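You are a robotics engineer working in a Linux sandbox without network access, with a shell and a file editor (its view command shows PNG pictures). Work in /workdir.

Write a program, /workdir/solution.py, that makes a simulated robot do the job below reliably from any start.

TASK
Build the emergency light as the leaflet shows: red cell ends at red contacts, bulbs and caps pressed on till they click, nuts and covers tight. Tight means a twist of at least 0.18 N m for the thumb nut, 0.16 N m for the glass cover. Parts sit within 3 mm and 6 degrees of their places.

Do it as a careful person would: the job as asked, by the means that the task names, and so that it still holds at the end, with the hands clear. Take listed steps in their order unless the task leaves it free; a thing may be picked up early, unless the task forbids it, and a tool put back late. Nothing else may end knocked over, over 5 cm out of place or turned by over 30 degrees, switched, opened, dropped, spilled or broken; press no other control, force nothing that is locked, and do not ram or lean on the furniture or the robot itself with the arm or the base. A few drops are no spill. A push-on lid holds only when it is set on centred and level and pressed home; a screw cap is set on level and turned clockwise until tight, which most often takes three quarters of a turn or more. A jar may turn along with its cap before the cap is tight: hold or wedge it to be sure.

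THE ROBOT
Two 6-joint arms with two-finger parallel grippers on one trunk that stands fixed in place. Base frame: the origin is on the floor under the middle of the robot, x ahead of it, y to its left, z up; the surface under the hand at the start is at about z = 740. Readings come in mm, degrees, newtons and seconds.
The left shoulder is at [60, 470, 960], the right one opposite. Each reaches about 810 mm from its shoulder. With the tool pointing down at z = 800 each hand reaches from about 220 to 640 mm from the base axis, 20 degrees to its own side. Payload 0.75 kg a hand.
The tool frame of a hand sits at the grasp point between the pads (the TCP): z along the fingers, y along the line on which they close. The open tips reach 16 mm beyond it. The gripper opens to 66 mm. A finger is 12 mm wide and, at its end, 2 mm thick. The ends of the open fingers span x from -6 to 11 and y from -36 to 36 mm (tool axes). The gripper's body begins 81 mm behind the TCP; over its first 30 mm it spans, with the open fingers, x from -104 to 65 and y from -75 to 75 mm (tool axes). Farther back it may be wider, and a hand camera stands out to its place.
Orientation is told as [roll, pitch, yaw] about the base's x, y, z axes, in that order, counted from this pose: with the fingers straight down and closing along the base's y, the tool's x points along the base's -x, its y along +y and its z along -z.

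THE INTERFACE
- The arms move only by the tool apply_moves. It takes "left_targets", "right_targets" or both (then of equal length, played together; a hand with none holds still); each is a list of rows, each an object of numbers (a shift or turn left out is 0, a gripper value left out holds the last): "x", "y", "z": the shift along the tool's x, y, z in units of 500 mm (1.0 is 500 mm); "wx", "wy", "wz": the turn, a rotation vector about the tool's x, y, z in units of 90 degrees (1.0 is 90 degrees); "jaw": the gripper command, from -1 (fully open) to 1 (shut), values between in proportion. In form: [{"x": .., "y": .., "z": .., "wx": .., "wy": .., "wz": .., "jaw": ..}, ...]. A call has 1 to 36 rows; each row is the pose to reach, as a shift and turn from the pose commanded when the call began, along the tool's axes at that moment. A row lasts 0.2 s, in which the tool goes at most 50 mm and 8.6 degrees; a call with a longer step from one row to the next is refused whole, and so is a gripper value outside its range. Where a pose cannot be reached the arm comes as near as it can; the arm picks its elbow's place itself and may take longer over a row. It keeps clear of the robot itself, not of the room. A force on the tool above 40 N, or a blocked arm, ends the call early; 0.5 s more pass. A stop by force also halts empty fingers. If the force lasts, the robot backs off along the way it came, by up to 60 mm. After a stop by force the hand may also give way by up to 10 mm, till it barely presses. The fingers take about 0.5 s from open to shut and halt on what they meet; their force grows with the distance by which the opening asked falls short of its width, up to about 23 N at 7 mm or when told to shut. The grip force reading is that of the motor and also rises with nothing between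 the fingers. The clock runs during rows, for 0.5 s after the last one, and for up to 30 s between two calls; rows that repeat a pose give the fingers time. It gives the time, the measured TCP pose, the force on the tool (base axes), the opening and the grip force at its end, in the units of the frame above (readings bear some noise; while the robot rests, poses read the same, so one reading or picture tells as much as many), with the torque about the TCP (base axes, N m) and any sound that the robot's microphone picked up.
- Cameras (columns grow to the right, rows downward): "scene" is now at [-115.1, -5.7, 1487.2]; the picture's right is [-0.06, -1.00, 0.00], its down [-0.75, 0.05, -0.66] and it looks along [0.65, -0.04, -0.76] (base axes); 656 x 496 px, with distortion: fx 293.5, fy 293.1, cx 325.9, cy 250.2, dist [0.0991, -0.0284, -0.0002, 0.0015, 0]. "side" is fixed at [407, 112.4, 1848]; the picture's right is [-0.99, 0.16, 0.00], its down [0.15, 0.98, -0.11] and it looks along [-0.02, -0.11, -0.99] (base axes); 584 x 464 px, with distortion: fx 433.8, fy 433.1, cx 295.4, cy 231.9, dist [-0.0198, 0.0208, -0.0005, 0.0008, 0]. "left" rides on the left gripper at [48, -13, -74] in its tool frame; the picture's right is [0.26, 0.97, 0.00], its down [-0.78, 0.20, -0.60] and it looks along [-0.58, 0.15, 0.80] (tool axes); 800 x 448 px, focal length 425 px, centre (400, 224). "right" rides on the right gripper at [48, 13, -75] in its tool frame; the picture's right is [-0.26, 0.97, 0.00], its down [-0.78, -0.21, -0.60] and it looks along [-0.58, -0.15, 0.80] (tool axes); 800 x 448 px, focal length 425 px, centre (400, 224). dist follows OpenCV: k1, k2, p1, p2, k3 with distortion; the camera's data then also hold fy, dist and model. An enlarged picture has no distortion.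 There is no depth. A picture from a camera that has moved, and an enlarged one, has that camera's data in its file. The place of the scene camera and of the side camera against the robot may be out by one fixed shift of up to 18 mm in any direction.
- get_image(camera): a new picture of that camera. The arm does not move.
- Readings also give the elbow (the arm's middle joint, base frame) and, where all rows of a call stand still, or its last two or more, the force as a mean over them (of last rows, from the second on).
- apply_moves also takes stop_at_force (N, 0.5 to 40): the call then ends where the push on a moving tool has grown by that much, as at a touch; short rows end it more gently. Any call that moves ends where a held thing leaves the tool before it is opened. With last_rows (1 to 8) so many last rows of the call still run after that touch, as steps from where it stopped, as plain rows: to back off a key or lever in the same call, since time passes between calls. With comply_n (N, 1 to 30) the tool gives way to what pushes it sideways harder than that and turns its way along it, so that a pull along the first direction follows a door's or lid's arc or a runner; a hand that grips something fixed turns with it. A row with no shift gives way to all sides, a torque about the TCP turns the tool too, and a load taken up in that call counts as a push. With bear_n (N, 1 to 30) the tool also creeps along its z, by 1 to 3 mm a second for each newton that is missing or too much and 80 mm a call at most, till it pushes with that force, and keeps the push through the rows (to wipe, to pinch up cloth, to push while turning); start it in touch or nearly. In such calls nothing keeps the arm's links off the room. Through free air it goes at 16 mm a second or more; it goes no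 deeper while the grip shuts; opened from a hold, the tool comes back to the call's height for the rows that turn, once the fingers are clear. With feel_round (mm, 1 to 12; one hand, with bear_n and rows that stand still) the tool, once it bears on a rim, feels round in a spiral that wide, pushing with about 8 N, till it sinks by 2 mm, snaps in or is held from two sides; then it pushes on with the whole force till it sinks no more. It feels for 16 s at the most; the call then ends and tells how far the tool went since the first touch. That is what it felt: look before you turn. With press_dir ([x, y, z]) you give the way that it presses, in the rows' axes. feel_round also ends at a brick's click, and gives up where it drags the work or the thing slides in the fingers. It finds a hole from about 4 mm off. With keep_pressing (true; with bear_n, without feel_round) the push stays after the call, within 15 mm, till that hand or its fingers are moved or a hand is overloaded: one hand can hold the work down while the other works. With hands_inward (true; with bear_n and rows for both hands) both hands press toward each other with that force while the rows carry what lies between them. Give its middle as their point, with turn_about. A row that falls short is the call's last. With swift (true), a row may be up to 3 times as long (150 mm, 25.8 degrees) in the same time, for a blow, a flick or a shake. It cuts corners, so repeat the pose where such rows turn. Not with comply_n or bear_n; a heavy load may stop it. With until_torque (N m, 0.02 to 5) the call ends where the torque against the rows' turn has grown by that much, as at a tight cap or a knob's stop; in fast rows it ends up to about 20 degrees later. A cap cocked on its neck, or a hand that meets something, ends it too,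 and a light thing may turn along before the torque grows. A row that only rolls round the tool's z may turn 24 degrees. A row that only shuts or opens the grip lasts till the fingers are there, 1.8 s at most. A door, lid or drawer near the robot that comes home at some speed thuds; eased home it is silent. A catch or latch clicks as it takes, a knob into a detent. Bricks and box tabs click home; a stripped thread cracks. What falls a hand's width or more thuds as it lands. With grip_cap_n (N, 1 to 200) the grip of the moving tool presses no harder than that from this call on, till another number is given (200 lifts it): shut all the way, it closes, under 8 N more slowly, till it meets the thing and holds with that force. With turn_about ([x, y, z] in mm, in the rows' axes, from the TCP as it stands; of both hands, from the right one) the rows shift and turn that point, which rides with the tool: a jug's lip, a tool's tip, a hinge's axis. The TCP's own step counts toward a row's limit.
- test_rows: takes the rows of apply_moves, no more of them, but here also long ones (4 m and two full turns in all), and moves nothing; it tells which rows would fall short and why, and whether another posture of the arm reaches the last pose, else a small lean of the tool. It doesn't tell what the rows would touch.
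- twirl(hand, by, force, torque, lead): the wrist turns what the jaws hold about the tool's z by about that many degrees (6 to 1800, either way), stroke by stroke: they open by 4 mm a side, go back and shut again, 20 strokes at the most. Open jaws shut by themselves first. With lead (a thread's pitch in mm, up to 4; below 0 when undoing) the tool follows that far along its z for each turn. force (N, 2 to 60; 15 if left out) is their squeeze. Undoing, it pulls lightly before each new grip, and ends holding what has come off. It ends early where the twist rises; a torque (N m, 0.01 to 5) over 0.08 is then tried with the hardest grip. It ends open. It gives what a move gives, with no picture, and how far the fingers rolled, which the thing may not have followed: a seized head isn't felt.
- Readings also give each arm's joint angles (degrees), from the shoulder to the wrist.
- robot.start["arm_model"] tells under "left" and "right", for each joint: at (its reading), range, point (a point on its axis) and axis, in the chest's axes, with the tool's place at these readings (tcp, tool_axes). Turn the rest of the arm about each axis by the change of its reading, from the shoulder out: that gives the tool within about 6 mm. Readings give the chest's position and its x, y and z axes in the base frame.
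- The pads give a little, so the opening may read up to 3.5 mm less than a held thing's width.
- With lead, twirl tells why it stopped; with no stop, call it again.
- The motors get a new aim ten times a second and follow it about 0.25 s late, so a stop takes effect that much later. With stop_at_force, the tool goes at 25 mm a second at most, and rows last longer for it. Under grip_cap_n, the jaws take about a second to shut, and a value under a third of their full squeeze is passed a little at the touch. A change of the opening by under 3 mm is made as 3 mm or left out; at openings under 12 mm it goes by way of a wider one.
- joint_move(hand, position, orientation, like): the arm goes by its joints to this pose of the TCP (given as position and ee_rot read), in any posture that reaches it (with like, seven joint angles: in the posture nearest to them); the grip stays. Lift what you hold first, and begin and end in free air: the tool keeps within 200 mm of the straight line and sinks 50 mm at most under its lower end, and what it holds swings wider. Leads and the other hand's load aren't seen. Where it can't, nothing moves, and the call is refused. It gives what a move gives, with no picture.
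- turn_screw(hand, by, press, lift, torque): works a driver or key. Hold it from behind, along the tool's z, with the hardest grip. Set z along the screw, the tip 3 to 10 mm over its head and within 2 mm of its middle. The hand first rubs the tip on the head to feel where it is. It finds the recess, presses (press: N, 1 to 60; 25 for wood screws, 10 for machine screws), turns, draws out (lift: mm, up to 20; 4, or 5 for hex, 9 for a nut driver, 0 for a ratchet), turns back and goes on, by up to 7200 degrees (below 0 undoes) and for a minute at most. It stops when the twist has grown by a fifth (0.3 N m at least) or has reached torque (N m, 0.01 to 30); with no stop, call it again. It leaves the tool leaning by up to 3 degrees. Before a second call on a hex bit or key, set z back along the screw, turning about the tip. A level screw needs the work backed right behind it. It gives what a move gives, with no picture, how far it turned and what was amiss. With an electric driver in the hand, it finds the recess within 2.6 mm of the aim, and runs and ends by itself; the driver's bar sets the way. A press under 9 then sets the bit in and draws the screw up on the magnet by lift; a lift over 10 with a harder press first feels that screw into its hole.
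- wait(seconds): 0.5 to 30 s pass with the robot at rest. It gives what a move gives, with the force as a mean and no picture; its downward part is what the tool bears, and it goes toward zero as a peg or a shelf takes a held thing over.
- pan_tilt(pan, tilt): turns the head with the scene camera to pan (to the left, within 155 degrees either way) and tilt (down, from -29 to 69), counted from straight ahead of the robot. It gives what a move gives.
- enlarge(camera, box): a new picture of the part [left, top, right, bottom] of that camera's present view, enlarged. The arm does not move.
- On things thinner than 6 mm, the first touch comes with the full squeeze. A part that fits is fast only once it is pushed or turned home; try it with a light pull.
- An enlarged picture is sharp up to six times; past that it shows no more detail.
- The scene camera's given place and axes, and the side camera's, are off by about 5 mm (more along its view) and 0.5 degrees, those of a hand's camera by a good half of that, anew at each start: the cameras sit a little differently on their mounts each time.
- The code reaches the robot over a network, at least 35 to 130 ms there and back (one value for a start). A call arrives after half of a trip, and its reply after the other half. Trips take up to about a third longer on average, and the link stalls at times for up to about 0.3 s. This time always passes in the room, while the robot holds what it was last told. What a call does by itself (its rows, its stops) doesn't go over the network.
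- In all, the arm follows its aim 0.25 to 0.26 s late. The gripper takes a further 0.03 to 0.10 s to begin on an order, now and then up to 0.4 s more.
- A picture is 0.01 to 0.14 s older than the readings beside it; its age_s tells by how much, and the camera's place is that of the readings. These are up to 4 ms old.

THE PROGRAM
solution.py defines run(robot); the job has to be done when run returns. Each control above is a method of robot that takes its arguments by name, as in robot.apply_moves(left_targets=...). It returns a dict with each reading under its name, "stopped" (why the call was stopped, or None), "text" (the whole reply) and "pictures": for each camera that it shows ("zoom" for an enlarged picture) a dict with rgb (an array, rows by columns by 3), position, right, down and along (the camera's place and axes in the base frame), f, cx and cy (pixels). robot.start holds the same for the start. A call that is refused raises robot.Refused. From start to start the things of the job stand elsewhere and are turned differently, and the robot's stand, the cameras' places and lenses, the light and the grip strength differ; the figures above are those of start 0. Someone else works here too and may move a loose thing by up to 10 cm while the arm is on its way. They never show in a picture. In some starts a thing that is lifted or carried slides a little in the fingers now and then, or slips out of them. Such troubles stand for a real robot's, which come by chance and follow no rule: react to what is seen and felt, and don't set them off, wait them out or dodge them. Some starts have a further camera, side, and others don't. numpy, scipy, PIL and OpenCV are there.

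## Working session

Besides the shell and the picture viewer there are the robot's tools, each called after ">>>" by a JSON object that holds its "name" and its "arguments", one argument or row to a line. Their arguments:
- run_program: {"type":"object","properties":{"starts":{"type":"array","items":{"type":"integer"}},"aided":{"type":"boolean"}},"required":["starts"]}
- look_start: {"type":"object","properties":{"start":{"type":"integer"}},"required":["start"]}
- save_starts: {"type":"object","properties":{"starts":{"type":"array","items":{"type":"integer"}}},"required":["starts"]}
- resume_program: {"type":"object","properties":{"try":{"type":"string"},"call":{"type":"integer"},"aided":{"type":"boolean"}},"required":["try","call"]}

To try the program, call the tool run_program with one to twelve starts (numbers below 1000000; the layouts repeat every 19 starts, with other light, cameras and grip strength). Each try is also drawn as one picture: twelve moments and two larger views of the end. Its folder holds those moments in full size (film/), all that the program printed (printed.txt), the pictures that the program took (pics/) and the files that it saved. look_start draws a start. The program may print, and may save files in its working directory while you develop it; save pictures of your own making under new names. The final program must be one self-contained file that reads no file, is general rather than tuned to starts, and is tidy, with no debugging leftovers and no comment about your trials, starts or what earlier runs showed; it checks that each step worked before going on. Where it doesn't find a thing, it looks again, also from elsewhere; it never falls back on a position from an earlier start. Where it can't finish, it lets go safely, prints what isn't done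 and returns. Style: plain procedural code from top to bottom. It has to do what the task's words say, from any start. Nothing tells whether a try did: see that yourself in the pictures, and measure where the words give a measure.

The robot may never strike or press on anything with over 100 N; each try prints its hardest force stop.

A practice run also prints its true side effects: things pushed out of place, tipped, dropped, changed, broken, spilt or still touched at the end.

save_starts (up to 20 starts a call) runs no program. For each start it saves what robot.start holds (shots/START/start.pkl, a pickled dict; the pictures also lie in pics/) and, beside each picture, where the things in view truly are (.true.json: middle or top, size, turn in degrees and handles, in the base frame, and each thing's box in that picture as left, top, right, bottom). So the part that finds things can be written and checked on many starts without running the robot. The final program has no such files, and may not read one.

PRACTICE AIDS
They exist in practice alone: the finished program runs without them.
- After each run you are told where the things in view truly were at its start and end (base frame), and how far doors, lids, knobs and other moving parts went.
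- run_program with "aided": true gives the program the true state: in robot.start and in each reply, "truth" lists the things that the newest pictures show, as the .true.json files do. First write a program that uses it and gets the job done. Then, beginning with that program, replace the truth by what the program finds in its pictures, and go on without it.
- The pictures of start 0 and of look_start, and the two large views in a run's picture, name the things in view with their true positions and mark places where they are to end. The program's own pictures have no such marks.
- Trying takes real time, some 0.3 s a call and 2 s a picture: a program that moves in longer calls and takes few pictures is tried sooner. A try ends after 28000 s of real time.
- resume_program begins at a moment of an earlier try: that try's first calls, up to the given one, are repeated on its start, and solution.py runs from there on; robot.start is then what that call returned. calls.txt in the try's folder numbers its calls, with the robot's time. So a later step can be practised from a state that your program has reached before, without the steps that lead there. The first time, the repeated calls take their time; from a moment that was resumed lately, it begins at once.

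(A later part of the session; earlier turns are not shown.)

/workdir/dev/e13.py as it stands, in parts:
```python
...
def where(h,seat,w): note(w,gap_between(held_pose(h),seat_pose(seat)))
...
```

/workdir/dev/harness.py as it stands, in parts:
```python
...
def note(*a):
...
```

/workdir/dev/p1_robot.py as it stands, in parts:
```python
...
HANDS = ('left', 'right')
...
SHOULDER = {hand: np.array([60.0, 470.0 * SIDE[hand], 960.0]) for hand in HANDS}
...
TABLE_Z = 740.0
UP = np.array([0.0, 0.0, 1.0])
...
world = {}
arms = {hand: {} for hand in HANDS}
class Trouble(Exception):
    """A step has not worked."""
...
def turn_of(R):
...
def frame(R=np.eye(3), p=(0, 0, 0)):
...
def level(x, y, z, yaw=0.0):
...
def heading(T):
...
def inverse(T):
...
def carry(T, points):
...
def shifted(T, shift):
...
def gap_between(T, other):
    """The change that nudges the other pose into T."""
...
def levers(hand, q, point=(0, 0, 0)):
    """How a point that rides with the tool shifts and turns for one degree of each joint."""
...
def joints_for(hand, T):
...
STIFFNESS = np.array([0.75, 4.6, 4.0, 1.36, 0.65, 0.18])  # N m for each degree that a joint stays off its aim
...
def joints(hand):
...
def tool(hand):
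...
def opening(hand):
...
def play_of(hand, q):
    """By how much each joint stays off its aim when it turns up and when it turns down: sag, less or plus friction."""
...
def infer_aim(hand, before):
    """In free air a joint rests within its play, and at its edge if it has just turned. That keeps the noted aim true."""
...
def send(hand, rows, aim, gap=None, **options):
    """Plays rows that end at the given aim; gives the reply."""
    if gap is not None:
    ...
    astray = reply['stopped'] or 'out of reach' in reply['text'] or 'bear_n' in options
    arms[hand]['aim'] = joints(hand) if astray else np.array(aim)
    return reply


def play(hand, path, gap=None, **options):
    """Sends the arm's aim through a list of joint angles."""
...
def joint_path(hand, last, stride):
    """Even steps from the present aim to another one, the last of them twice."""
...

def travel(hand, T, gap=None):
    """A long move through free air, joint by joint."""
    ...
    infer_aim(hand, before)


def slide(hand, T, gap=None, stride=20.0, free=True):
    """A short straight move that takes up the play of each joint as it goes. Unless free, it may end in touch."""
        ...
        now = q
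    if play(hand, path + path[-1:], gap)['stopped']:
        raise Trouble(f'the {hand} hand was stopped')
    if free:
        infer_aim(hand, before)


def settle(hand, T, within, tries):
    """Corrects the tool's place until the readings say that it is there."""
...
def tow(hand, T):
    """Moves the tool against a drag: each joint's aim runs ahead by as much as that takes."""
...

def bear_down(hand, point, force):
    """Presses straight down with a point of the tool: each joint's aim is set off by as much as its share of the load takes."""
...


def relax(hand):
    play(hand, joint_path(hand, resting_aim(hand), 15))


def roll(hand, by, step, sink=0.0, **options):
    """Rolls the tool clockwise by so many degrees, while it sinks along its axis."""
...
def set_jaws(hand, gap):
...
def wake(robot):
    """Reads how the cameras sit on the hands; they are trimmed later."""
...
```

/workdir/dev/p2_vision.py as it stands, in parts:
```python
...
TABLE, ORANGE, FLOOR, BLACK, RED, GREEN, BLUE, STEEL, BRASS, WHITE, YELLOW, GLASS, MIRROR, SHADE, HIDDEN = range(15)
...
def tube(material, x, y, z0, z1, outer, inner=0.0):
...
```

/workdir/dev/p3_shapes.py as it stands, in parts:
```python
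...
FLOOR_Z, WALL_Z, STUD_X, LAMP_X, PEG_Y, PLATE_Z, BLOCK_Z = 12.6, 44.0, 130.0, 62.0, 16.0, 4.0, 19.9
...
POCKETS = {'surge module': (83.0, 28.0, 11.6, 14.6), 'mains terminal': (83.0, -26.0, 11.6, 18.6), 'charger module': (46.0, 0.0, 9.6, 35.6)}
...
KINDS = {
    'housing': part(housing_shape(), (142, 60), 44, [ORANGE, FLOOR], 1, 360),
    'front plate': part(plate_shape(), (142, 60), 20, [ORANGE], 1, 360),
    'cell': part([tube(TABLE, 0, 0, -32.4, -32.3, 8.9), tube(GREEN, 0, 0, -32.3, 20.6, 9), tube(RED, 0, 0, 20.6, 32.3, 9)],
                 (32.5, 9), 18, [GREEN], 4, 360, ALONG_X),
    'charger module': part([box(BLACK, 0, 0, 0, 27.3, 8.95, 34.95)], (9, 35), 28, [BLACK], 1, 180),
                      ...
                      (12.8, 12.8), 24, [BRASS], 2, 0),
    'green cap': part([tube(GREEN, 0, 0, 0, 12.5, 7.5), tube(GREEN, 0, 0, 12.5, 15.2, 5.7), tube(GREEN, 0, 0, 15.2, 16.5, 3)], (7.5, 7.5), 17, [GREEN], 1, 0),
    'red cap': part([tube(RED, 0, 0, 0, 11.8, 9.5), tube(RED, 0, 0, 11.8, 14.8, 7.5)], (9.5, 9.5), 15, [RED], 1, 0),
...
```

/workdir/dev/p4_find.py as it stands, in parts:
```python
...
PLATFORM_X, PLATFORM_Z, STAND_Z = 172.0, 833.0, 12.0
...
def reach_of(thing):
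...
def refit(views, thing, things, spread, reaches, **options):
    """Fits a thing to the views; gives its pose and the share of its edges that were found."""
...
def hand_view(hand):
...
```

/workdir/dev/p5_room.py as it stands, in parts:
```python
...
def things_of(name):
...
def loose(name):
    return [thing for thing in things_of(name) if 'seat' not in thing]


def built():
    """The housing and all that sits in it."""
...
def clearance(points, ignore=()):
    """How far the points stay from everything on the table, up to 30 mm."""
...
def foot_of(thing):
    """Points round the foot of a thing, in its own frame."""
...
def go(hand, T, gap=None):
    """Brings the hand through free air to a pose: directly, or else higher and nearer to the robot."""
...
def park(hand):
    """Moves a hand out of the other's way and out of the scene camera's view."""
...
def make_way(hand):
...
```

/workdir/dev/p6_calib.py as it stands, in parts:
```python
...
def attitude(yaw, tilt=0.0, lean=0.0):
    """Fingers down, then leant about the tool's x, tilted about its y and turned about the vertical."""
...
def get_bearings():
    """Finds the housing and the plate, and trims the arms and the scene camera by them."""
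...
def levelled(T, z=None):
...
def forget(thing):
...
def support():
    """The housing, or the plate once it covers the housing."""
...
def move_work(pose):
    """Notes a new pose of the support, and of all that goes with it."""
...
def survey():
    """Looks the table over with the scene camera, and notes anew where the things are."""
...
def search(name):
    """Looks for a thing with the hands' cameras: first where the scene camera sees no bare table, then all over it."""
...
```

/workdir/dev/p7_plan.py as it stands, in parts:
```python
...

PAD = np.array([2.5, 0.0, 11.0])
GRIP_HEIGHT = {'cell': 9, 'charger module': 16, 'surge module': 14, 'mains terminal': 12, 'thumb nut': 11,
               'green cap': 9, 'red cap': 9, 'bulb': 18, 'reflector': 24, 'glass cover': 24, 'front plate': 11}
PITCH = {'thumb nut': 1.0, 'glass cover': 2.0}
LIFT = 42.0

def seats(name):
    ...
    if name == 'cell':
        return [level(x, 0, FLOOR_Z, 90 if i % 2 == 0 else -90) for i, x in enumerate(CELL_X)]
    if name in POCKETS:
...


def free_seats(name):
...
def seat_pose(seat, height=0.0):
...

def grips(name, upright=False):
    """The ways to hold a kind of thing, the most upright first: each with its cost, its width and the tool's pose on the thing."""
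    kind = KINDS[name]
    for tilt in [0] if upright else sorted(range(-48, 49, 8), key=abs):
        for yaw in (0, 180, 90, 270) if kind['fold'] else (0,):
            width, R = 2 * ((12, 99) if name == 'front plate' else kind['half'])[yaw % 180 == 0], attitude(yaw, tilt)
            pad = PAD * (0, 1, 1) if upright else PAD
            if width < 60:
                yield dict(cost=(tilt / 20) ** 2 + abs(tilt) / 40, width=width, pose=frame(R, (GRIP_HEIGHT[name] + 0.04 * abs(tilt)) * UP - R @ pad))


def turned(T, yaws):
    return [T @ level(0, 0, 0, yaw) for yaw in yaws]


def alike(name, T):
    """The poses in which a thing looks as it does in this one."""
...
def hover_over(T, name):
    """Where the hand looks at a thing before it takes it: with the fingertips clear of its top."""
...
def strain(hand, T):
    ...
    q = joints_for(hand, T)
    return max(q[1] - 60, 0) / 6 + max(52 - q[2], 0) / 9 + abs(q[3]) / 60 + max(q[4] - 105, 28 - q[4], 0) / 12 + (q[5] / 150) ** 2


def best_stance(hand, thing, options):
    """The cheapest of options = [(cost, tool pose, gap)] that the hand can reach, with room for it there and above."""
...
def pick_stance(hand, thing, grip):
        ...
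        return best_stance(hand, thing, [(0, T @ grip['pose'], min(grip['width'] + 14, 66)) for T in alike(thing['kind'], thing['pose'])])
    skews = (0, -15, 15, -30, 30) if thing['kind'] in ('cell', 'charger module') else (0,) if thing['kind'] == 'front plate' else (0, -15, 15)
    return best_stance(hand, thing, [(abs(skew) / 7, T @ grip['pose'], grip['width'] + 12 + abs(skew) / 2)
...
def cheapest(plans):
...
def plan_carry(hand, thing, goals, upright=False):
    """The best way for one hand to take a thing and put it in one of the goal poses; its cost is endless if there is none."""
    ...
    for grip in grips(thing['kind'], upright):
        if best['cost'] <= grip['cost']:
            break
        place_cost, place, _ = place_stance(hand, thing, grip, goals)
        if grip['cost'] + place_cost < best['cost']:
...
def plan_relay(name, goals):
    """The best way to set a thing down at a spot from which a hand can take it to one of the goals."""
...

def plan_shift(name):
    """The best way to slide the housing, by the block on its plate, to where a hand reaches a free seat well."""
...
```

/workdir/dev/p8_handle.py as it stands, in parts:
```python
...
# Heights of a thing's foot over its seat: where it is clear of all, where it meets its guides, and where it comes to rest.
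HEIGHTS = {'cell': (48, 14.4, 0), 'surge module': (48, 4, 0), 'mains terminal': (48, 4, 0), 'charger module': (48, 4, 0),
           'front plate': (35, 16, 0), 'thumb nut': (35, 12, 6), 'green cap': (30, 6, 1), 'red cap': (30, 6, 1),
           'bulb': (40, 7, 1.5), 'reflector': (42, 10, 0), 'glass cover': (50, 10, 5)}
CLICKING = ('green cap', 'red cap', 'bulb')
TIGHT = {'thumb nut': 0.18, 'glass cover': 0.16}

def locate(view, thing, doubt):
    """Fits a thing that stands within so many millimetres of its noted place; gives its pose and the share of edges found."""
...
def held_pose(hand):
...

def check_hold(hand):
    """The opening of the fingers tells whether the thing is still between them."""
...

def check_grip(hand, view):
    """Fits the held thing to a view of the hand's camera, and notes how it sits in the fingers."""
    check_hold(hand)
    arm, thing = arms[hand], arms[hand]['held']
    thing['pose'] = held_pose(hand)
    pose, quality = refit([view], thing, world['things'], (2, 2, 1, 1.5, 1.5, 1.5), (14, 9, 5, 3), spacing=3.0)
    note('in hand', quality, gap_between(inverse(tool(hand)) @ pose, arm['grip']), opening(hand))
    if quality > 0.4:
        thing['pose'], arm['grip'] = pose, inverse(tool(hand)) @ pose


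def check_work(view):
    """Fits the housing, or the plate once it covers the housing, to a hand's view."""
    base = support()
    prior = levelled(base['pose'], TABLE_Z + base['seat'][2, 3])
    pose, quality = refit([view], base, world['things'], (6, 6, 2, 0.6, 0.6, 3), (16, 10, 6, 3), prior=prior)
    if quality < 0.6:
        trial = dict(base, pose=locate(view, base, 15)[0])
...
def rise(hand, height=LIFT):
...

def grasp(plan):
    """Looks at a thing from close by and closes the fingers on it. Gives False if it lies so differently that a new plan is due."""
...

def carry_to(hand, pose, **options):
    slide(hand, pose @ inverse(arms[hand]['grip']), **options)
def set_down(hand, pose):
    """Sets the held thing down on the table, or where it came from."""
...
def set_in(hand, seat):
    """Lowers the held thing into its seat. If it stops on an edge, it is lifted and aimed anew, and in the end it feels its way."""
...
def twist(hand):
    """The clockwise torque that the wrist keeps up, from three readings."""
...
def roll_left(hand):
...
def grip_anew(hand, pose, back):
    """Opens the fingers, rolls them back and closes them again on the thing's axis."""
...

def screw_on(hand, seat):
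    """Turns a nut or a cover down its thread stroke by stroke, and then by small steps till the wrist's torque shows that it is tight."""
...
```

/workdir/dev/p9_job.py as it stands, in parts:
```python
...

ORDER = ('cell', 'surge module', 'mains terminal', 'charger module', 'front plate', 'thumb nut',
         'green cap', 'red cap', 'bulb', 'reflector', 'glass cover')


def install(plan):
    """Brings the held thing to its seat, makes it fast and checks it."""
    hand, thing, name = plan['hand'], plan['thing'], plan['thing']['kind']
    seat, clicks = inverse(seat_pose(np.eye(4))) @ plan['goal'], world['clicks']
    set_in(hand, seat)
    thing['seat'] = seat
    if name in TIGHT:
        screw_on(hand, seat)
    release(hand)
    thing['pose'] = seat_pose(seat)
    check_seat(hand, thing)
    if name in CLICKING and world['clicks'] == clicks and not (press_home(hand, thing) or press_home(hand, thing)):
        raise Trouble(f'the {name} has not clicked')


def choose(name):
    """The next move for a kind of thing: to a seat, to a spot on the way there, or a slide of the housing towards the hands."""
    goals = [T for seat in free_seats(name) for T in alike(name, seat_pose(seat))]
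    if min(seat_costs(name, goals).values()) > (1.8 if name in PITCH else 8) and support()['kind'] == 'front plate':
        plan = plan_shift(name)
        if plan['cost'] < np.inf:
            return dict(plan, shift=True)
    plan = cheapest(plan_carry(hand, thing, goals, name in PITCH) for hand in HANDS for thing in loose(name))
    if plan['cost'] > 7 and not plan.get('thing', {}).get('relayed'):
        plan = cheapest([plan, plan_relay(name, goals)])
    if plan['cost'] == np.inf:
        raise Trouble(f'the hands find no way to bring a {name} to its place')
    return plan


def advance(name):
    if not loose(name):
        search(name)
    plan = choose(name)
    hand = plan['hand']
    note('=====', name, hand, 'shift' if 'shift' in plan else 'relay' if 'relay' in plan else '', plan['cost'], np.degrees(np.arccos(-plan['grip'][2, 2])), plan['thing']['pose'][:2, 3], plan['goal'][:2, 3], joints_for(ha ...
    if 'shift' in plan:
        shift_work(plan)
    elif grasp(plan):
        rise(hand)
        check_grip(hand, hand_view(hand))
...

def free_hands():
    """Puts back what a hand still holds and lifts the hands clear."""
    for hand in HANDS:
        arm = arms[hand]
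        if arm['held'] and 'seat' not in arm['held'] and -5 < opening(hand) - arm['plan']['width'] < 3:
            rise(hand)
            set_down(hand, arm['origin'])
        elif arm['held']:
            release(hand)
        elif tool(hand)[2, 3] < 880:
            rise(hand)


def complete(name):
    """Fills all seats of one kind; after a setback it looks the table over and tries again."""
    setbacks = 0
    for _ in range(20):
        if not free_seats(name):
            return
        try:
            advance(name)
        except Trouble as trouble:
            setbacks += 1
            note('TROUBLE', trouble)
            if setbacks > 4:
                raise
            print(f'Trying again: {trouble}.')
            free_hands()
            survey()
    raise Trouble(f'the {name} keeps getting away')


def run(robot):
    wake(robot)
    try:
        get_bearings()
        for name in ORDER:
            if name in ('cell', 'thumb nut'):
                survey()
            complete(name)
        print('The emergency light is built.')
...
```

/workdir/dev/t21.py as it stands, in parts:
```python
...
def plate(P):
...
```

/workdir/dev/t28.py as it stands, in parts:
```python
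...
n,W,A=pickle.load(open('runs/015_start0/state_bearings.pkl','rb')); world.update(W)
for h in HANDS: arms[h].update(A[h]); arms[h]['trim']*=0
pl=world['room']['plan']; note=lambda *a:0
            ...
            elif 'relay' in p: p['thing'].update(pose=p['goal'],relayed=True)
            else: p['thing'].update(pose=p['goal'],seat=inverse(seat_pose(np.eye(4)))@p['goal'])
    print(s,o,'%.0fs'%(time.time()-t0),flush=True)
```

View /workdir/v.png

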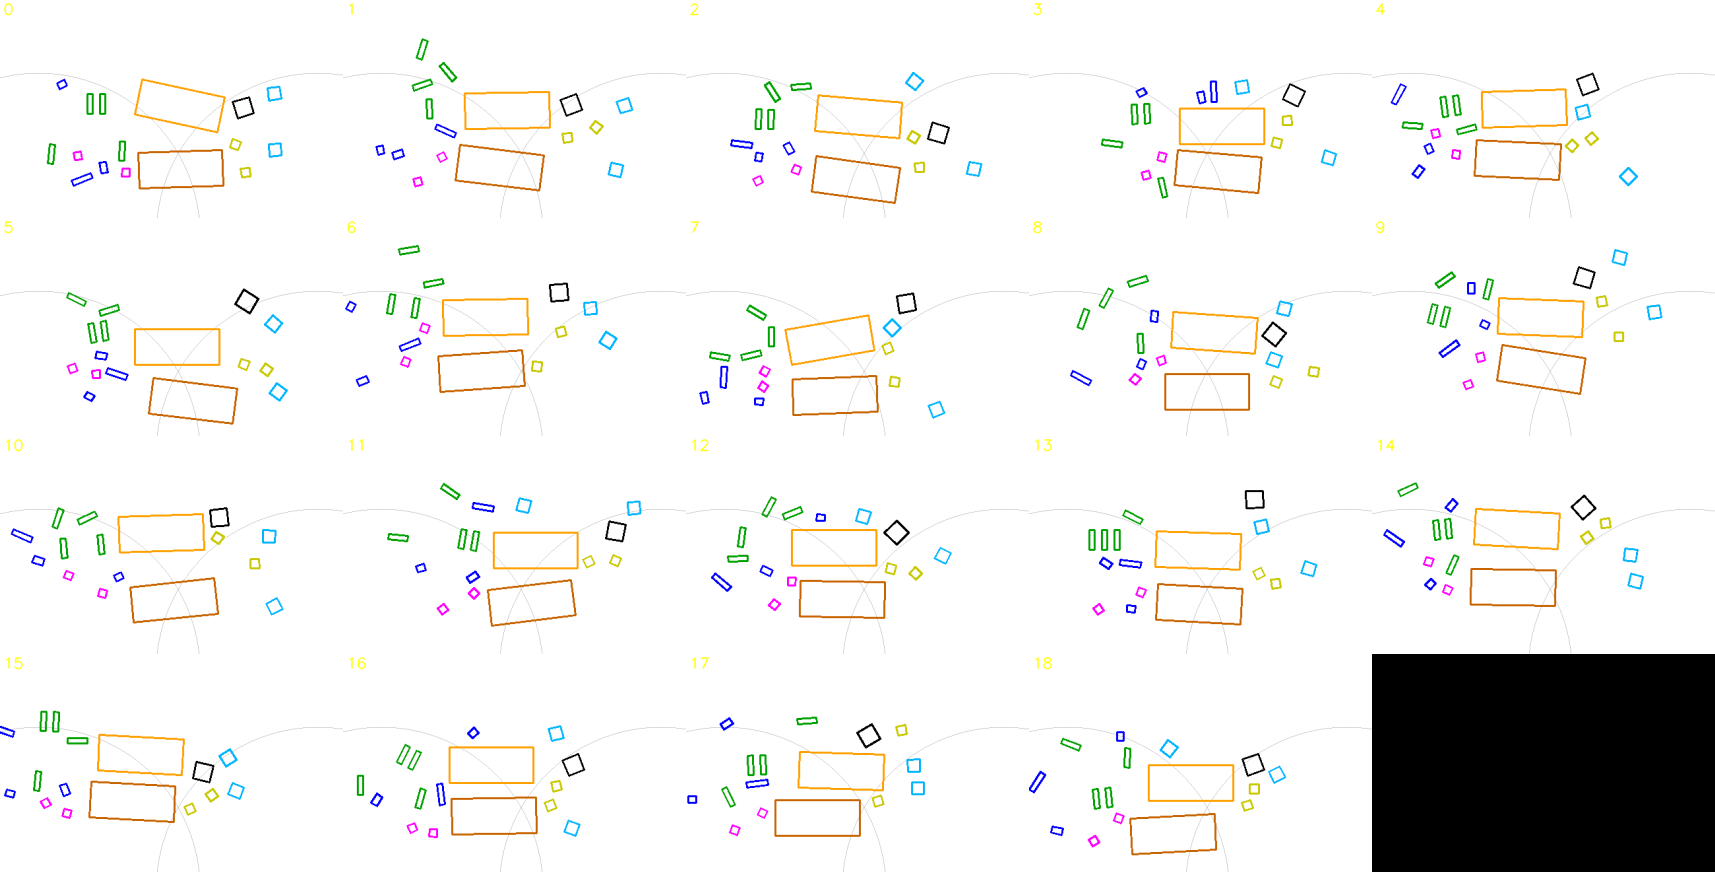

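```bash
cd /workdir && cp -r dev dev_027 && python - <<'E'
import re
def sub(f,a,b):
    s=open(f).read(); assert s.count(a)==1,(f,a,s.count(a)); open(f,'w').write(s.replace(a,b))
def cut(f,a,b,new):
    s=open(f).read(); i=s.index(a); j=s.index(b,i) if b else len(s); open(f,'w').write(s[:i]+new+s[j:])
f='dev/p1_robot.py'
sub(f,"""    arms[hand]['aim'] = joints(hand) if astray else np.array(aim)
    return reply
""","""    arms[hand]['aim'] = joints(hand) if astray else np.array(aim)
    if 'left the tool' in str(reply['stopped']):
        raise Trouble(f'something has slipped out of the {hand} hand')
    return reply
""")
cut(f,'def travel(','def slide(','''def stagger(hand, goal, gap):
    """Turns shoulder and elbow by turns, the one that lifts the hand first, so that their friction doesn't add up."""
    first = joints(hand)
    count = int(np.abs(goal - first)[1:3].max() / 2.5) + 1
    step = (goal - first) / count
    lead = 1 if step[1] < step[2] else 2
    for i in range(count):
        for joint, q in ((lead, first + step * i + (np.eye(6)[lead] - np.eye(6)[4]) * step[lead]), (3 - lead, first + step * (i + 1))):
            lag = np.where(np.where(np.isin(range(6), (1, 2)), step[joint], step) > 0, *play_of(hand, q))
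            if play(hand, joint_path(hand, q - lag, 10), gap)['stopped']:
                raise Trouble(f'the {hand} hand was stopped')


def follow(hand, path, goal, gap):
    """Plays a path. The friction of a stretched arm can pass for a push and stop it; then it goes on more gently."""
    for i in range(0, len(path), 36):
        if play(hand, path[i:i + 36], gap)['stopped']:
            note('STOP', joints(hand), goal, np.array(world['reading'][hand + '_wrist_force']))
            return stagger(hand, goal, gap)


def travel(hand, T, gap=None):
    """A long move through free air, joint by joint."""
    goal, before = joints_for(hand, T), joints(hand)
    follow(hand, joint_path(hand, goal - np.where(goal > before, *play_of(hand, goal)), 42), goal, gap)
    infer_aim(hand, before)


''')
sub(f,"""    if play(hand, path + path[-1:], gap)['stopped']:
        raise Trouble(f'the {hand} hand was stopped')
    if free:""","""    follow(hand, path + path[-1:], now, gap)
    if free:""")
cut(f,'def bear_down(','def relax(','''def bear_down(hand, q, point, force):
    """Presses straight down from a posture with a point of the tool: each joint's aim is set off by as much as its share of the load takes."""
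    torques = -force * np.degrees(levers(hand, q + arms[hand]['trim'][:6], point)[2]) / 1000
    rising, falling = play_of(hand, q)
    aim = q - np.where(np.isin(range(6), (1, 2)), rising, (rising + falling) / 2) + torques / STIFFNESS
    play(hand, joint_path(hand, aim, 6) + [aim])


''')
f='dev/p3_shapes.py'
sub(f,"tube(GREEN, 0, 0, 0, 12.5, 7.5), tube(GREEN, 0, 0, 12.5, 15.2, 5.7), tube(GREEN, 0, 0, 15.2, 16.5, 3)], (7.5, 7.5), 17,",
 "tube(GREEN, 0, 0, z0, z1, radius) for z0, z1, radius in\n                       ((0, 11.5, 7.5), (11.5, 13.2, 6.8), (13.2, 14.8, 5.7), (14.8, 15.8, 4.2), (15.8, 16.5, 2.4))], (7.5, 7.5), 17,")
f='dev/p7_plan.py'
sub(f,"'front plate': 11}","'front plate': 11, 'housing': 35}")
sub(f,"level(x, 0, FLOOR_Z, 90","level(x, 0, FLOOR_Z - 1.2, 90")
sub(f,"""PAD = np.array([2.5, 0.0, 11.0])
""","""ORDER = ('cell', 'surge module', 'mains terminal', 'charger module', 'front plate', 'thumb nut',
         'green cap', 'red cap', 'bulb', 'reflector', 'glass cover')
PAD = np.array([2.5, 0.0, 11.0])
""")
sub(f,"LIFT = 42.0","CLICKING = ('green cap', 'red cap', 'bulb')\nLIFT = 42.0")
cut(f,'def grips(','def turned(','''def grips(name, upright=False):
    """The ways to hold a kind of thing, the most upright first: each with its cost, its width and the tool's pose on the thing."""
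    kind = KINDS[name]
    widths = {'front plate': (24, 99), 'housing': (99, 4)}.get(name, np.multiply(kind['half'], 2))
    places = [(x, y) for x in (0, -35, 35, -70, 70) for y in (-58, 58)] if name == 'housing' else [(0, 0)]
    for tilt in [0] if upright else sorted(range(-48, 49, 8), key=abs):
        for x, y in places:
            for yaw in (0, 180, 90, 270) if kind['fold'] else (0,):
                width, R, pad = widths[yaw % 180 == 0], attitude(yaw, tilt), PAD * (not upright, 1, 1)
                if width < 60:
                    yield dict(cost=(tilt / 20) ** 2 + abs(tilt) / 40 + abs(x) / 50, width=width,
                               pose=frame(R, (x, y, GRIP_HEIGHT[name] + 0.04 * abs(tilt)) - R @ pad))


''')
sub(f,"""        if best['cost'] <= grip['cost']:
            break
        place_cost""","""        if best['cost'] <= grip['cost']:
            continue
        place_cost""")
sub(f,"return max(q[1] - 60, 0) / 6 + max(52 - q[2], 0) / 9 + abs(q[3]) / 60","stretch = max(q[1] - 60, 0) / 6 + max(52 - q[2], 0) / 9 + (max(48 - q[2], 0) / 9) ** 2\n    return stretch + abs(q[3]) / 60")
sub(f,"(0,) if thing['kind'] == 'front plate' else","(0,) if reach_of(thing) > 100 else")
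cut(f,'def plan_shift(',None,'''def overreach(hand, points):
    """By how many steps of 30 mm the points lie beyond the easy reach of the upright hand."""
    return np.maximum(np.linalg.norm((points - SHOULDER[hand])[..., :2], axis=-1) - 548, 0) / 30


def awkwardness(name, shifts):
    """For each shift of the housing: how badly the hands would then reach the free seats, the next ones above all."""
    total = 0
    for rank, kind in enumerate(ORDER[ORDER.index(name):]):
        weight = (2 if rank == 0 else 1) * (0.25 if ORDER.index(name) <= ORDER.index('thumb nut') < ORDER.index(kind) else 1)
        fetch = [min([(overreach(hand, thing['pose'][:3, 3]) / 2) ** 2 for thing in loose(kind)] + [2]) for hand in HANDS]
        for seat in free_seats(kind):
            over = np.array([overreach(hand, seat_pose(seat)[:3, 3] + shifts) for hand in HANDS])
            total += weight * (((over.T / 2) ** 2 + fetch).min(1) + (kind in PITCH or kind in CLICKING) * 1.5 * over.min(0) ** 2)
    return total


def overhang(thing):
    """How far a thing has to be drawn away from the robot before it can rise past the edge of its platform."""
    return max(PLATFORM_X + 8 - carry(thing['pose'], foot_of(thing))[:, 0].min(), 0)


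def slides_freely(shift):
    """Whether the housing has room all along a shift, and leaves room to lift the plate."""
    rim = np.array([(x, y) for x in np.linspace(-115, 115, 24) for y in (-60, 60)] + [(x, y) for x in (-115, 115) for y in np.linspace(-60, 60, 13)]
                   + [(x, y) for x in (-142, -128, 128, 142) for y in (-12, 0, 12)])
    length = np.linalg.norm(shift)
    ways = [(shift * share, min(0.2 * length * share - 1, 9)) for share in np.linspace(1, 0, int(length / 12) + 2)[:-1]]
    ways += [(shift - (overhang(plate), 0, 0), 6) for plate in loose('front plate')]
    return all(clearance(carry(seat_pose(np.eye(4)), [(x, y, z) for x, y in rim + margin * np.sign(rim) for z in (4, 14)]) + way, built()) > 0
               for way, margin in ways)


def plan_shift(name, worth):
    """The best way to slide the housing towards the hands, if it gains that much."""
    base = support()
    shifts = np.array([(x, y, 0) for x in range(-160, 41, 10) for y in range(-240, 241, 10)])
    costs = awkwardness(name, shifts) + np.linalg.norm(shifts, axis=1) / 100
    for i in np.argsort(costs)[:np.sum(costs < awkwardness(name, np.zeros((1, 3))) - worth)]:
        if slides_freely(shifts[i]):
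            plan = cheapest(plan_carry(hand, base, [shifted(base['pose'], shifts[i])]) for hand in HANDS)
            if plan['cost'] < 10:
                return plan
    return dict(cost=np.inf)


def fingertip(R):
    """The point of the fingertips that bears on a top when the tool is turned like this."""
    return np.array([2.6 - np.clip(42 * R[2, 0], -5.9, 5.9), 0, 16])


def plan_touch(thing, gap):
    """The hand and the pose in which its fingertips stand on a thing's top, as upright as can be."""
    kind = KINDS[thing['kind']]
    top, yaws = thing['pose'][:3, 3] + kind['solids'][:, 4].max() * UP, range(0, 360, 90 if kind['fold'] else 15)
    attitudes = [(tilt, attitude(heading(thing['pose']) + yaw, tilt)) for tilt in range(-40, 41, 8) for yaw in yaws]
    options = [(abs(tilt) * (0.1 if kind['fold'] else 0.4), frame(R, top - R @ fingertip(R)), gap) for tilt, R in attitudes]
    stances = [(*best_stance(hand, thing, options), hand) for hand in HANDS]
    _, T, _, hand = min(stances, key=lambda stance: stance[0] + np.linalg.norm(tool(stance[3])[:3, 3] - top) / 800)
    if T is None:
        raise Trouble(f"no hand reaches the top of the {thing['kind']}")
    return hand, T
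''')
f='dev/p5_room.py'
sub(f,"""    return [thing for thing in things_of(name) if 'seat' not in thing]
""","""    \"\"\"The things of a kind that may be taken next: one that has missed its seat goes first.\"\"\"
    things = [thing for thing in things_of(name) if 'seat' not in thing]
    return [thing for thing in things if 'astray' in thing] or things
""")
f='dev/p8_handle.py'
sub(f,"CLICKING = ('green cap', 'red cap', 'bulb')\n","")
sub(f,"'cell': (48, 14.4, 0)","'cell': (48, 15.6, 0)")
cut(f,'def check_grip(','def check_work(','''def check_grip(hand, view):
    """Fits the held thing to a view of the hand's camera, and notes how it sits in the fingers; it may have slid down in them."""
    check_hold(hand)
    arm, thing, fits = arms[hand], arms[hand]['held'], []
    spread, reaches = ((3, 3, 2, 5, 5, 5), (30, 20, 12, 8, 5, 3)) if reach_of(thing) > 100 else ((2, 2, 1, 1.5, 1.5, 1.5), (12, 8, 5, 3))
    for drop in (0, 2.5, 5, 7.5):
        thing['pose'] = shifted(held_pose(hand), -drop * UP)
        pose, quality = refit([dict(view, plain=0.6)], thing, world['things'], spread, reaches, spacing=3.0)
        fits.append((quality - (0.05 + 0.008 * drop) * (drop > 0), inverse(tool(hand)) @ pose))
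    quality, grip = max(fits, key=lambda found: found[0])
    note('in hand', quality, gap_between(grip, arm['grip']), opening(hand), np.array([f[0] for f in fits]) * 10)
    if quality > 0.4:
        arm['grip'] = grip
    thing['pose'] = held_pose(hand)


''')
cut(f,'def grasp(','def carry_to(','''def take(plan, T):
    """Lowers the open fingers round a thing and closes them on it."""
    hand, thing, name = plan['hand'], plan['thing'], plan['thing']['kind']
    above = shifted(T, (KINDS[name]['height'] - GRIP_HEIGHT[name] + 12) * UP)
    slide(hand, above, plan['gap'])
    settle(hand, above, 2.0, 2)
    slide(hand, T)
    settle(hand, T, 1.8, 2)
    miss = gap_between(tool(hand), T)
    if np.linalg.norm(miss[:3]) > 5:
        raise Trouble(f'the fingers do not get round the {name}')
    set_jaws(hand, 0)
    note('closed', opening(hand), plan['width'], miss, world['reading'][hand + '_gripper_force'])
    grip = frame(p=(inverse(tool(hand)) @ T)[:3, 3] * (1, 0, 1)) @ inverse(plan['grip'])
    arms[hand].update(held=thing, grip=grip, plan=plan, origin=levelled(tool(hand) @ grip, thing['pose'][2, 3]))
    check_hold(hand)


def hover(hand, T, name, gap):
    """Brings a hand over the pose that it is to take up, and gives its view."""
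    make_way(hand)
    go(hand, hover_over(T, name), gap)
    return hand_view(hand)


def grasp(plan):
    """Looks at a thing from close by and closes the fingers on it. Gives False if it lies so differently that a new plan is due."""
    thing, name, noted = plan['thing'], plan['thing']['kind'], plan['thing']['pose']
    view = hover(plan['hand'], plan['pick'], name, min(plan['gap'] + 20, 66))
    if 'seat' in thing:
        check_work(view)
    else:
        pose, quality = locate(view, thing, 18)
        note('hover', name, quality, gap_between(pose, noted))
        if quality < 0.45:
            forget(thing)
            raise Trouble(f'the {name} is not where it was')
        thing['pose'] = levelled(pose)
    change = gap_between(thing['pose'], noted)
    if np.linalg.norm(change[:2]) > 9 or abs(change[5]) > 15:
        return False
    take(plan, thing['pose'] @ inverse(noted) @ plan['pick'])
    return True


def lift_off(hand):
    """Lifts the held thing; one that lies under the edge of the robot's platform is drawn out first."""
    arm = arms[hand]
    outward = np.array([overhang(arm['held']), 0, 0])
    if outward.any():
        rise(hand, 10)
        slide(hand, shifted(tool(hand), outward))
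        arm['origin'] = shifted(arm['origin'], outward)
    rise(hand)
    check_grip(hand, hand_view(hand))
    if np.linalg.norm(turn_of(arm['grip'][:3, :3] @ arm['plan']['grip'][:3, :3])) > 12:
        raise Trouble(f"the {arm['held']['kind']} has turned in the fingers")


def release(hand):
    """Opens the fingers a little and lifts them off the thing."""
    arm = arms[hand]
    thing, arm['held'] = arm['held'], None
    thing['pose'] = tool(hand) @ arm['grip']
    relax(hand)
    set_jaws(hand, min(arm['plan']['width'] + 7, 66))
    rise(hand, KINDS[thing['kind']]['height'] - GRIP_HEIGHT[thing['kind']] + 30)


''')
cut(f,'def screw_on(',None,'''def tighten(hand, wanted):
    """Turns on by small steps till the wrist keeps up that torque, or the torque grows no more; gives the most that it was."""
    twists = [0.0]
    while twists[-1] < wanted and len(twists) - np.argmax(twists) < 6 and roll_left(hand) > 0:
        roll(hand, 5 if twists[-1] < 0.15 else 2.5, 5)
        twists.append(twist(hand))
    note('twists', np.array(twists) * 100, opening(hand))
    return max(twists)


def screw_on(hand, thing):
    """Turns the held nut or cover down its thread stroke by stroke, till the wrist's torque shows that it is tight."""
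    name, seat = thing['kind'], thing['seat']
    relax(hand)
    for stroke in range(int(1.2 * HEIGHTS[name][2] / PITCH[name]) + 7):
        by, before = roll_left(hand), joints(hand)[5]
        stopped = roll(hand, by, 18, PITCH[name] * by / 360, until_torque=0.1)['stopped']
        thing['thread'] = max(thing['thread'] - PITCH[name] * abs(joints(hand)[5] - before) / 360, 0)
        note('stroke', stroke, joints(hand)[5], thing['thread'], gap_between(held_pose(hand), seat_pose(seat))[:5], world['reading'][hand + '_torque'][2], bool(stopped))
        check_hold(hand)
        if stopped or world['reading'][hand + '_torque'][2] > 0.13:
            relax(hand)
            if thing['thread'] > 1.8:
                back = min(320 - roll_left(hand), 180)
                roll(hand, -back, 18)
                thing['thread'] += PITCH[name] * back / 360
            else:
                grip_anew(hand, seat_pose(seat, thing['thread']), max(120 - roll_left(hand), 20))
                if tighten(hand, TIGHT[name] + 0.1) > TIGHT[name] + 0.05:
                    thing['fast'] = True
                    return
        grip_anew(hand, seat_pose(seat, thing['thread']), 320 - roll_left(hand))
    del thing['seat']
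    raise Trouble(f'the {name} does not get tight')


def unseat(thing, pose, why):
    """Notes that a thing has missed its seat, so that it is taken up again."""
    del thing['seat']
    thing.update(pose=levelled(pose), astray=True)
    raise Trouble(f"the {thing['kind']} {why}")


def touch(thing, gap):
    """Sets the fingertips on the top of a thing in its seat; gives the hand and by how much the top stands too high."""
    hand, T = plan_touch(thing, gap)
    on_thing = inverse(thing['pose']) @ T
    check_work(hover(hand, T, thing['kind'], 50))
    T = thing['pose'] @ on_thing
    slide(hand, shifted(T, 14 * UP), gap)
    slide(hand, shifted(T, 7 * UP), gap)
    settle(hand, shifted(T, 6 * UP), 1.3, 3)
    slide(hand, shifted(T, -2.5 * UP), stride=4, free=False)
    note('touch', hand, np.degrees(np.arccos(-T[2, 2])), gap_between(tool(hand), T), np.array(world['reading'][hand + '_wrist_force']))
    return hand, tool(hand)[2, 3] - T[2, 3]


def press_home(thing):
    """Presses a cap or a bulb down with the fingertips, harder each time, till it clicks."""
    clicks = world['clicks']
    hand, _ = touch(thing, 12 if thing['kind'] == 'bulb' else 0)
    q, T = joints(hand), tool(hand)
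    for force in (7, 12, 17, 22, 27):
        if world['clicks'] == clicks and np.linalg.norm(gap_between(tool(hand), T)[:2]) < 4:
            bear_down(hand, q, fingertip(T[:3, :3]), force)
            note('press', force, gap_between(tool(hand), T)[:3], np.array(world['reading'][hand + '_wrist_force']), world['clicks'] - clicks)
    thing['fast'] = world['clicks'] > clicks
    relax(hand)
    rise(hand, 30)
    set_jaws(hand, 50)
    return hand


def check_seat(hand, thing):
    """Looks whether a thing sits in its place."""
    view = hand_view(hand)
    check_work(view)
    pose, quality = locate(dict(view, plain=0.6), thing, 6)
    note('seen', thing['kind'], quality, gap_between(pose, thing['pose']))


def shift_work(plan):
    """Slides the housing over the table."""
    hand = plan['hand']
    if grasp(plan):
        tow(hand, shifted(tool(hand), (plan['goal'] - held_pose(hand))[:3, 3] * (1, 1, 0)))
        note('towed', gap_between(held_pose(hand), plan['goal']))
        release(hand)
        move_work(levelled(support()['pose'], TABLE_Z + support()['seat'][2, 3]))
        check_work(hand_view(hand))
''')
f='dev/p9_job.py'
cut(f,"ORDER = (",'def free_hands(','''def install(plan):
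    """Brings the held thing to its seat, screws it on if it has a thread, and lets go."""
    hand, thing, name = plan['hand'], plan['thing'], plan['thing']['kind']
    seat, clicks = inverse(seat_pose(np.eye(4))) @ plan['goal'], world['clicks']
    set_in(hand, seat)
    thing.update(seat=seat, thread=HEIGHTS[name][2], fast=name not in TIGHT and (name not in CLICKING or world['clicks'] > clicks), presses=0)
    if name in TIGHT:
        screw_on(hand, thing)
    release(hand)
    thing['pose'] = seat_pose(seat)
    check_seat(hand, thing)


def secure(thing):
    """Makes a thing fast that has been set in, and makes sure of its seat."""
    name = thing['kind']
    if name in POCKETS:
        hand, height = touch(thing, 14)
        rise(hand, 30)
        if height > 2.2:
            unseat(thing, shifted(thing['pose'], height * UP), 'stands on the rim of its pocket')
    elif name in CLICKING and not thing['fast']:
        thing['presses'] += 1
        check_seat(press_home(thing), thing)
        if not thing['fast'] and thing['presses'] > 2:
            unseat(thing, thing['pose'], 'has not clicked')
    elif not thing['fast']:
        plan = cheapest(plan_carry(hand, thing, alike(name, thing['pose']), True) for hand in HANDS)
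        if plan['cost'] == np.inf:
            raise Trouble(f'no hand reaches the {name}')
        if grasp(dict(plan, pick=shifted(plan['pick'], thing['thread'] * UP))):
            screw_on(plan['hand'], thing)
            release(plan['hand'])
            thing['pose'] = seat_pose(thing['seat'])
    thing['sure'] = thing['fast']


def choose(name):
    """The next move for a kind of thing: to a seat, to a spot on the way there, or a slide of the housing towards the hands."""
    plan = plan_shift(name, 3)
    if plan['cost'] < np.inf:
        return dict(plan, shift=True)
    goals = [T for seat in free_seats(name) for T in alike(name, seat_pose(seat))]
    plan = cheapest(plan_carry(hand, thing, goals, name in PITCH) for hand in HANDS for thing in loose(name))
    if plan['cost'] > 7 and not plan.get('thing', {}).get('relayed'):
        plan = cheapest([plan, plan_relay(name, goals)])
    if plan['cost'] == np.inf:
        raise Trouble(f'the hands find no way to bring a {name} to its place')
    return plan


def advance(name):
    if not loose(name):
        search(name)
    plan = choose(name)
    hand = plan['hand']
    note('=====', name, hand, 'shift' if 'shift' in plan else 'relay' if 'relay' in plan else '', plan['cost'], np.degrees(np.arccos(-plan['grip'][2, 2])), plan['thing']['pose'][:2, 3], plan['goal'][:2, 3], joints_for(hand, plan['goal'] @ plan['grip']))
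    if 'shift' in plan:
        shift_work(plan)
    elif grasp(plan):
        lift_off(hand)
        if 'relay' in plan:
            set_down(hand, plan['goal'])
            plan['thing']['relayed'] = True
        else:
            install(plan)


''')
cut(f,'def free_hands(',None,'''def free_hands():
    """Puts back what a hand still holds and lifts the hands clear."""
    for hand in HANDS:
        arm, thing = arms[hand], arms[hand]['held']
        if thing and 'seat' not in thing and holding(hand):
            rise(hand)
            set_down(hand, arm['origin'])
        elif thing:
            release(hand)
            if 'seat' in thing:
                move_work(levelled(support()['pose'], TABLE_Z + support()['seat'][2, 3]))
            else:
                forget(thing)
        elif tool(hand)[2, 3] < 880:
            rise(hand)


def unsure(name):
    return [thing for thing in things_of(name) if 'seat' in thing and not thing.get('sure')]


def complete(name):
    """Fills all seats of one kind; after a setback it frees the hands, looks the table over and tries again."""
    setbacks, trouble = 0, None
    for _ in range(40):
        try:
            if trouble:
                free_hands()
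                survey()
                trouble = None
            if unsure(name):
                secure(unsure(name)[0])
            elif free_seats(name):
                advance(name)
            else:
                return
        except Trouble as error:
            setbacks, trouble = setbacks + 1, error
            note('TROUBLE', trouble)
            if setbacks > 7:
                raise
            print(f'Trying again: {trouble}.')
    raise Trouble(f'the {name} keeps getting away')


def run(robot):
    wake(robot)
    try:
        get_bearings()
        for name in ORDER:
            if name in ('cell', 'thumb nut'):
                survey()
            complete(name)
        print('The emergency light is built.')
    except Trouble as trouble:
        missing = [name for name in ORDER if free_seats(name) or unsure(name)]
        print(f"Stopped: {trouble}. Not done: {', '.join(missing)}.")
        free_hands()
    for hand in HANDS:
        park(hand)
''')
f='dev/p8_handle.py'
cut(f,'def check_hold(','def check_grip(','''def holding(hand):
    """The opening of the fingers tells whether the thing is still between them."""
    return -5 < opening(hand) - arms[hand]['plan']['width'] < 3


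def check_hold(hand):
    if not holding(hand):
        raise Trouble(f"the {hand} hand has no proper hold of the {arms[hand]['held']['kind']}")


''')
E
sh dev/mk.sh full; time python dev/t28.py 0 1 2 3 4 5
```

```text
Traceback (most recent call last):
  File "/workdir/dev/t28.py", line 25, in <module>
    try: p=choose(k)
           ~~~~~~^^^
  File "/workdir/dev/p9_job.py", line 48, in choose
    plan = cheapest(plan_carry(hand, thing, goals, name in PITCH) for hand in HANDS for thing in loose(name))
  File "/workdir/dev/p7_plan.py", line 104, in cheapest
    return min(plans, key=lambda plan: plan['cost'], default=dict(cost=np.inf))
  File "/workdir/dev/p9_job.py", line 48, in <genexpr>
    plan = cheapest(plan_carry(hand, thing, goals, name in PITCH) for hand in HANDS for thing in loose(name))
                    ~~~~~~~~~~^^^^^^^^^^^^^^^^^^^^^^^^^^^^^^^^^^^
  File "/workdir/dev/p7_plan.py", line 110, in plan_carry
    for grip in grips(thing['kind'], upright):
                ~~~~~^^^^^^^^^^^^^^^^^^^^^^^^
  File "/workdir/dev/p7_plan.py", line 46, in grips
    if width < 60:
       ^^^^^^^^^^
ValueError: The truth value of an array with more than one element is ambiguous. Use a.any() or a.all()

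real	0m1.181s
user	0m1.119s
sys	0m0.117s
```

```bash
cd /workdir && sed -i "s/.get(name, np.multiply(kind\['half'\], 2))/.get(name, [2 * half for half in kind['half']])/" dev/p7_plan.py && sed -i "s/else: p\['thing'\].update(pose=p\['goal'\],seat=inverse(seat_pose(np.eye(4)))@p\['goal'\])/else:\n                p['thing'].update(pose=p['goal'],seat=inverse(seat_pose(np.eye(4)))@p['goal'])\n                if k in CLICKING: h,T=plan_touch(p['thing'],0); o+='^%s%.0f'%(h[0],np.degrees(np.arccos(-T[2,2])))/" dev/t28.py && time (python dev/t28.py 0 1 2 3 4 & python dev/t28.py 5 6 7 8 9; wait)
```

```text
Traceback (most recent call last):
  File "/workdir/dev/t28.py", line 33, in <module>
    if k in CLICKING: h,T=plan_touch(p['thing'],0); o+='^%s%.0f'%(h[0],np.degrees(np.arccos(-T[2,2])))
                          ~~~~~~~~~~^^^^^^^^^^^^^^
  File "/workdir/dev/p7_plan.py", line 229, in plan_touch
    _, T, _, hand = min(stances, key=lambda stance: stance[0] + np.linalg.norm(tool(stance[3])[:3, 3] - top) / 800)
                    ~~~^^^^^^^^^^^^^^^^^^^^^^^^^^^^^^^^^^^^^^^^^^^^^^^^^^^^^^^^^^^^^^^^^^^^^^^^^^^^^^^^^^^^^^^^^^^^
  File "/workdir/dev/p7_plan.py", line 229, in <lambda>
    _, T, _, hand = min(stances, key=lambda stance: stance[0] + np.linalg.norm(tool(stance[3])[:3, 3] - top) / 800)
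                                                                               ~~~~^^^^^^^^^^^
  File "/workdir/dev/p1_robot.py", line 148, in tool
    return true_pose(hand, joints(hand))
                           ~~~~~~^^^^^^
  File "/workdir/dev/p1_robot.py", line 144, in joints
    return arms[hand]['q']
           ~~~~~~~~~~^^^^^
KeyError: 'q'
Traceback (most recent call last):
  File "/workdir/dev/t28.py", line 33, in <module>
    if k in CLICKING: h,T=plan_touch(p['thing'],0); o+='^%s%.0f'%(h[0],np.degrees(np.arccos(-T[2,2])))
                          ~~~~~~~~~~^^^^^^^^^^^^^^
  File "/workdir/dev/p7_plan.py", line 229, in plan_touch
    _, T, _, hand = min(stances, key=lambda stance: stance[0] + np.linalg.norm(tool(stance[3])[:3, 3] - top) / 800)
                    ~~~^^^^^^^^^^^^^^^^^^^^^^^^^^^^^^^^^^^^^^^^^^^^^^^^^^^^^^^^^^^^^^^^^^^^^^^^^^^^^^^^^^^^^^^^^^^^
  File "/workdir/dev/p7_plan.py", line 229, in <lambda>
    _, T, _, hand = min(stances, key=lambda stance: stance[0] + np.linalg.norm(tool(stance[3])[:3, 3] - top) / 800)
                                                                               ~~~~^^^^^^^^^^^
  File "/workdir/dev/p1_robot.py", line 148, in tool
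    return true_pose(hand, joints(hand))
                           ~~~~~~^^^^^^
  File "/workdir/dev/p1_robot.py", line 144, in joints
    return arms[hand]['q']
           ~~~~~~~~~~^^^^^
KeyError: 'q'

real	0m7.521s
user	0m12.876s
sys	0m0.092s
```

```bash
cd /workdir && sed -i "s/arms\[h\]\['trim'\]\*=0/arms[h]['trim']*=0; arms[h]['q']=arms[h]['aim']/" dev/t28.py && time (python dev/t28.py 0 1 2 3 4 & python dev/t28.py 5 6 7 8 9; wait)
```

```text
5  |cel Dl0/0[-20  40] l0/1 l0/2 l0/3 l0/3 |sur l16/5 |mai l16/4 |cha l8/2 |fro l8/1 |thu l0/1 ~l0/5 r0/1 |bul Dl16/4[-20 -90] r0/1^r0 r8/2^l0 |ref r0/0 r8/1 |gla r0/0 r0/4 9s
0  |cel Dl0/2[-50 100] l0/1 l8/2 l0/2 l0/3 |sur Dl0/0[-10  70] l0/1 |mai l0/2 |cha l16/2 |fro l0/0 |thu l0/1 l0/1 |bul Dl8/2[   0 -150] r0/1^r0 r32/6^l0 |ref Dr24/5[ -40 -180] r0/0 FAIL |gla r0/0 r0/0 9s
6  |cel Dl0/0[-40  40] l0/1 l0/2 l16/5 FAIL |sur l8/3 |mai l0/2 |cha l0/1 |fro l0/0 |thu Dl8/2[ -10 -120] l0/1 Dl8/1[  0 190] l0/1 |bul l8/2^l0 ~r0/4 l0/1^l0 |ref ~r0/3 l0/0 ~r0/3 l0/0 |gla ~r24/6 l0/0 ~r24/6 l0/0 14s
7  |cel Dl0/0[-50  50] l0/2 l0/3 l0/3 l0/3 |sur l8/2 |mai l8/3 |cha l0/1 |fro l0/0 |thu l0/1 l0/1 |bul l16/2^l0 l24/5^l0 |ref Dl16/4[  30 -180] r8/1 FAIL |gla ~r8/4 l0/0 ~r8/4 r0/0 9s
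1  |cel Dl0/0[-40  40] l0/1 l0/3 l8/5 l16/10 |sur l24/5 |mai l8/3 |cha l8/2 |fro l0/0 |thu Dl0/1[-20 100] l0/1 l0/2 |bul Dl16/2[  10 -190] r0/1^r0 r24/5^l0 |ref r0/0 r24/3 |gla r0/0 ~r0/4 l0/0 24s
2  |cel Dl0/0[-60  80] l0/1 l0/2 l0/2 l0/3 |sur l0/2 |mai l0/3 |cha l0/1 |fro l0/0 |thu l0/1 ~l8/7 r0/1 |bul Dl0/2[-20 -90] r0/1^r0 r16/3^l0 |ref r0/0 r16/2 |gla r0/0 ~r24/7 l0/0 10s
3  |cel Dr8/1[-10  80] l0/1 l0/2 l0/3 l0/4 |sur Dl0/0[  0 150] l0/1 |mai ~l24/10 l0/2 |cha l40/13 |fro l0/0 |thu l0/1 l0/1 |bul Dl16/3[ -10 -210] Dr0/0[  0 -60] r0/1^r0 r8/2^r0 |ref r0/0 r16/1 |gla r0/0 r0/0 16s
4  |cel Dl0/0[-30  20] l0/1 l0/2 l0/3 l0/3 |sur Dl0/0[  0 110] l0/1 |mai l0/2 |cha l0/0 |fro l0/0 |thu l0/1 l0/1 |bul l16/2^l0 ~r0/4 l0/1^l0 |ref ~r0/3 l0/0 ~r0/3 l0/0 |gla ~r16/5 l0/0 ~r16/5 l0/0 10s
8  |cel Dr0/0[-60  30] l0/1 l0/3 l0/3 l24/7 |sur ~l32/11 r0/1 |mai l24/8 |cha l16/4 |fro l8/1 |thu l0/1 ~l24/9 r0/1 |bul Dr8/2[-10 -40] r0/1^r0 r8/3^l0 |ref r0/0 r16/1 |gla r0/0 ~r24/6 l0/0 41s
9  |cel Dl0/1[-30  20] l0/2 l8/2 l8/4 ~l16/11 l16/5 |sur ~l0/9 Dl0/0[ 30 230] l0/1 |mai l8/2 |cha l0/0 |fro l0/0 |thu l0/1 l0/1 |bul ~r0/5 l0/1^l0 ~r8/5 l0/1^l0 |ref ~r0/3 l0/0 FAIL |gla ~r32/9 l0/0 ~r40/10 l0/0 29s
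real	1m41.306s
user	2m49.465s
sys	0m0.165s
```

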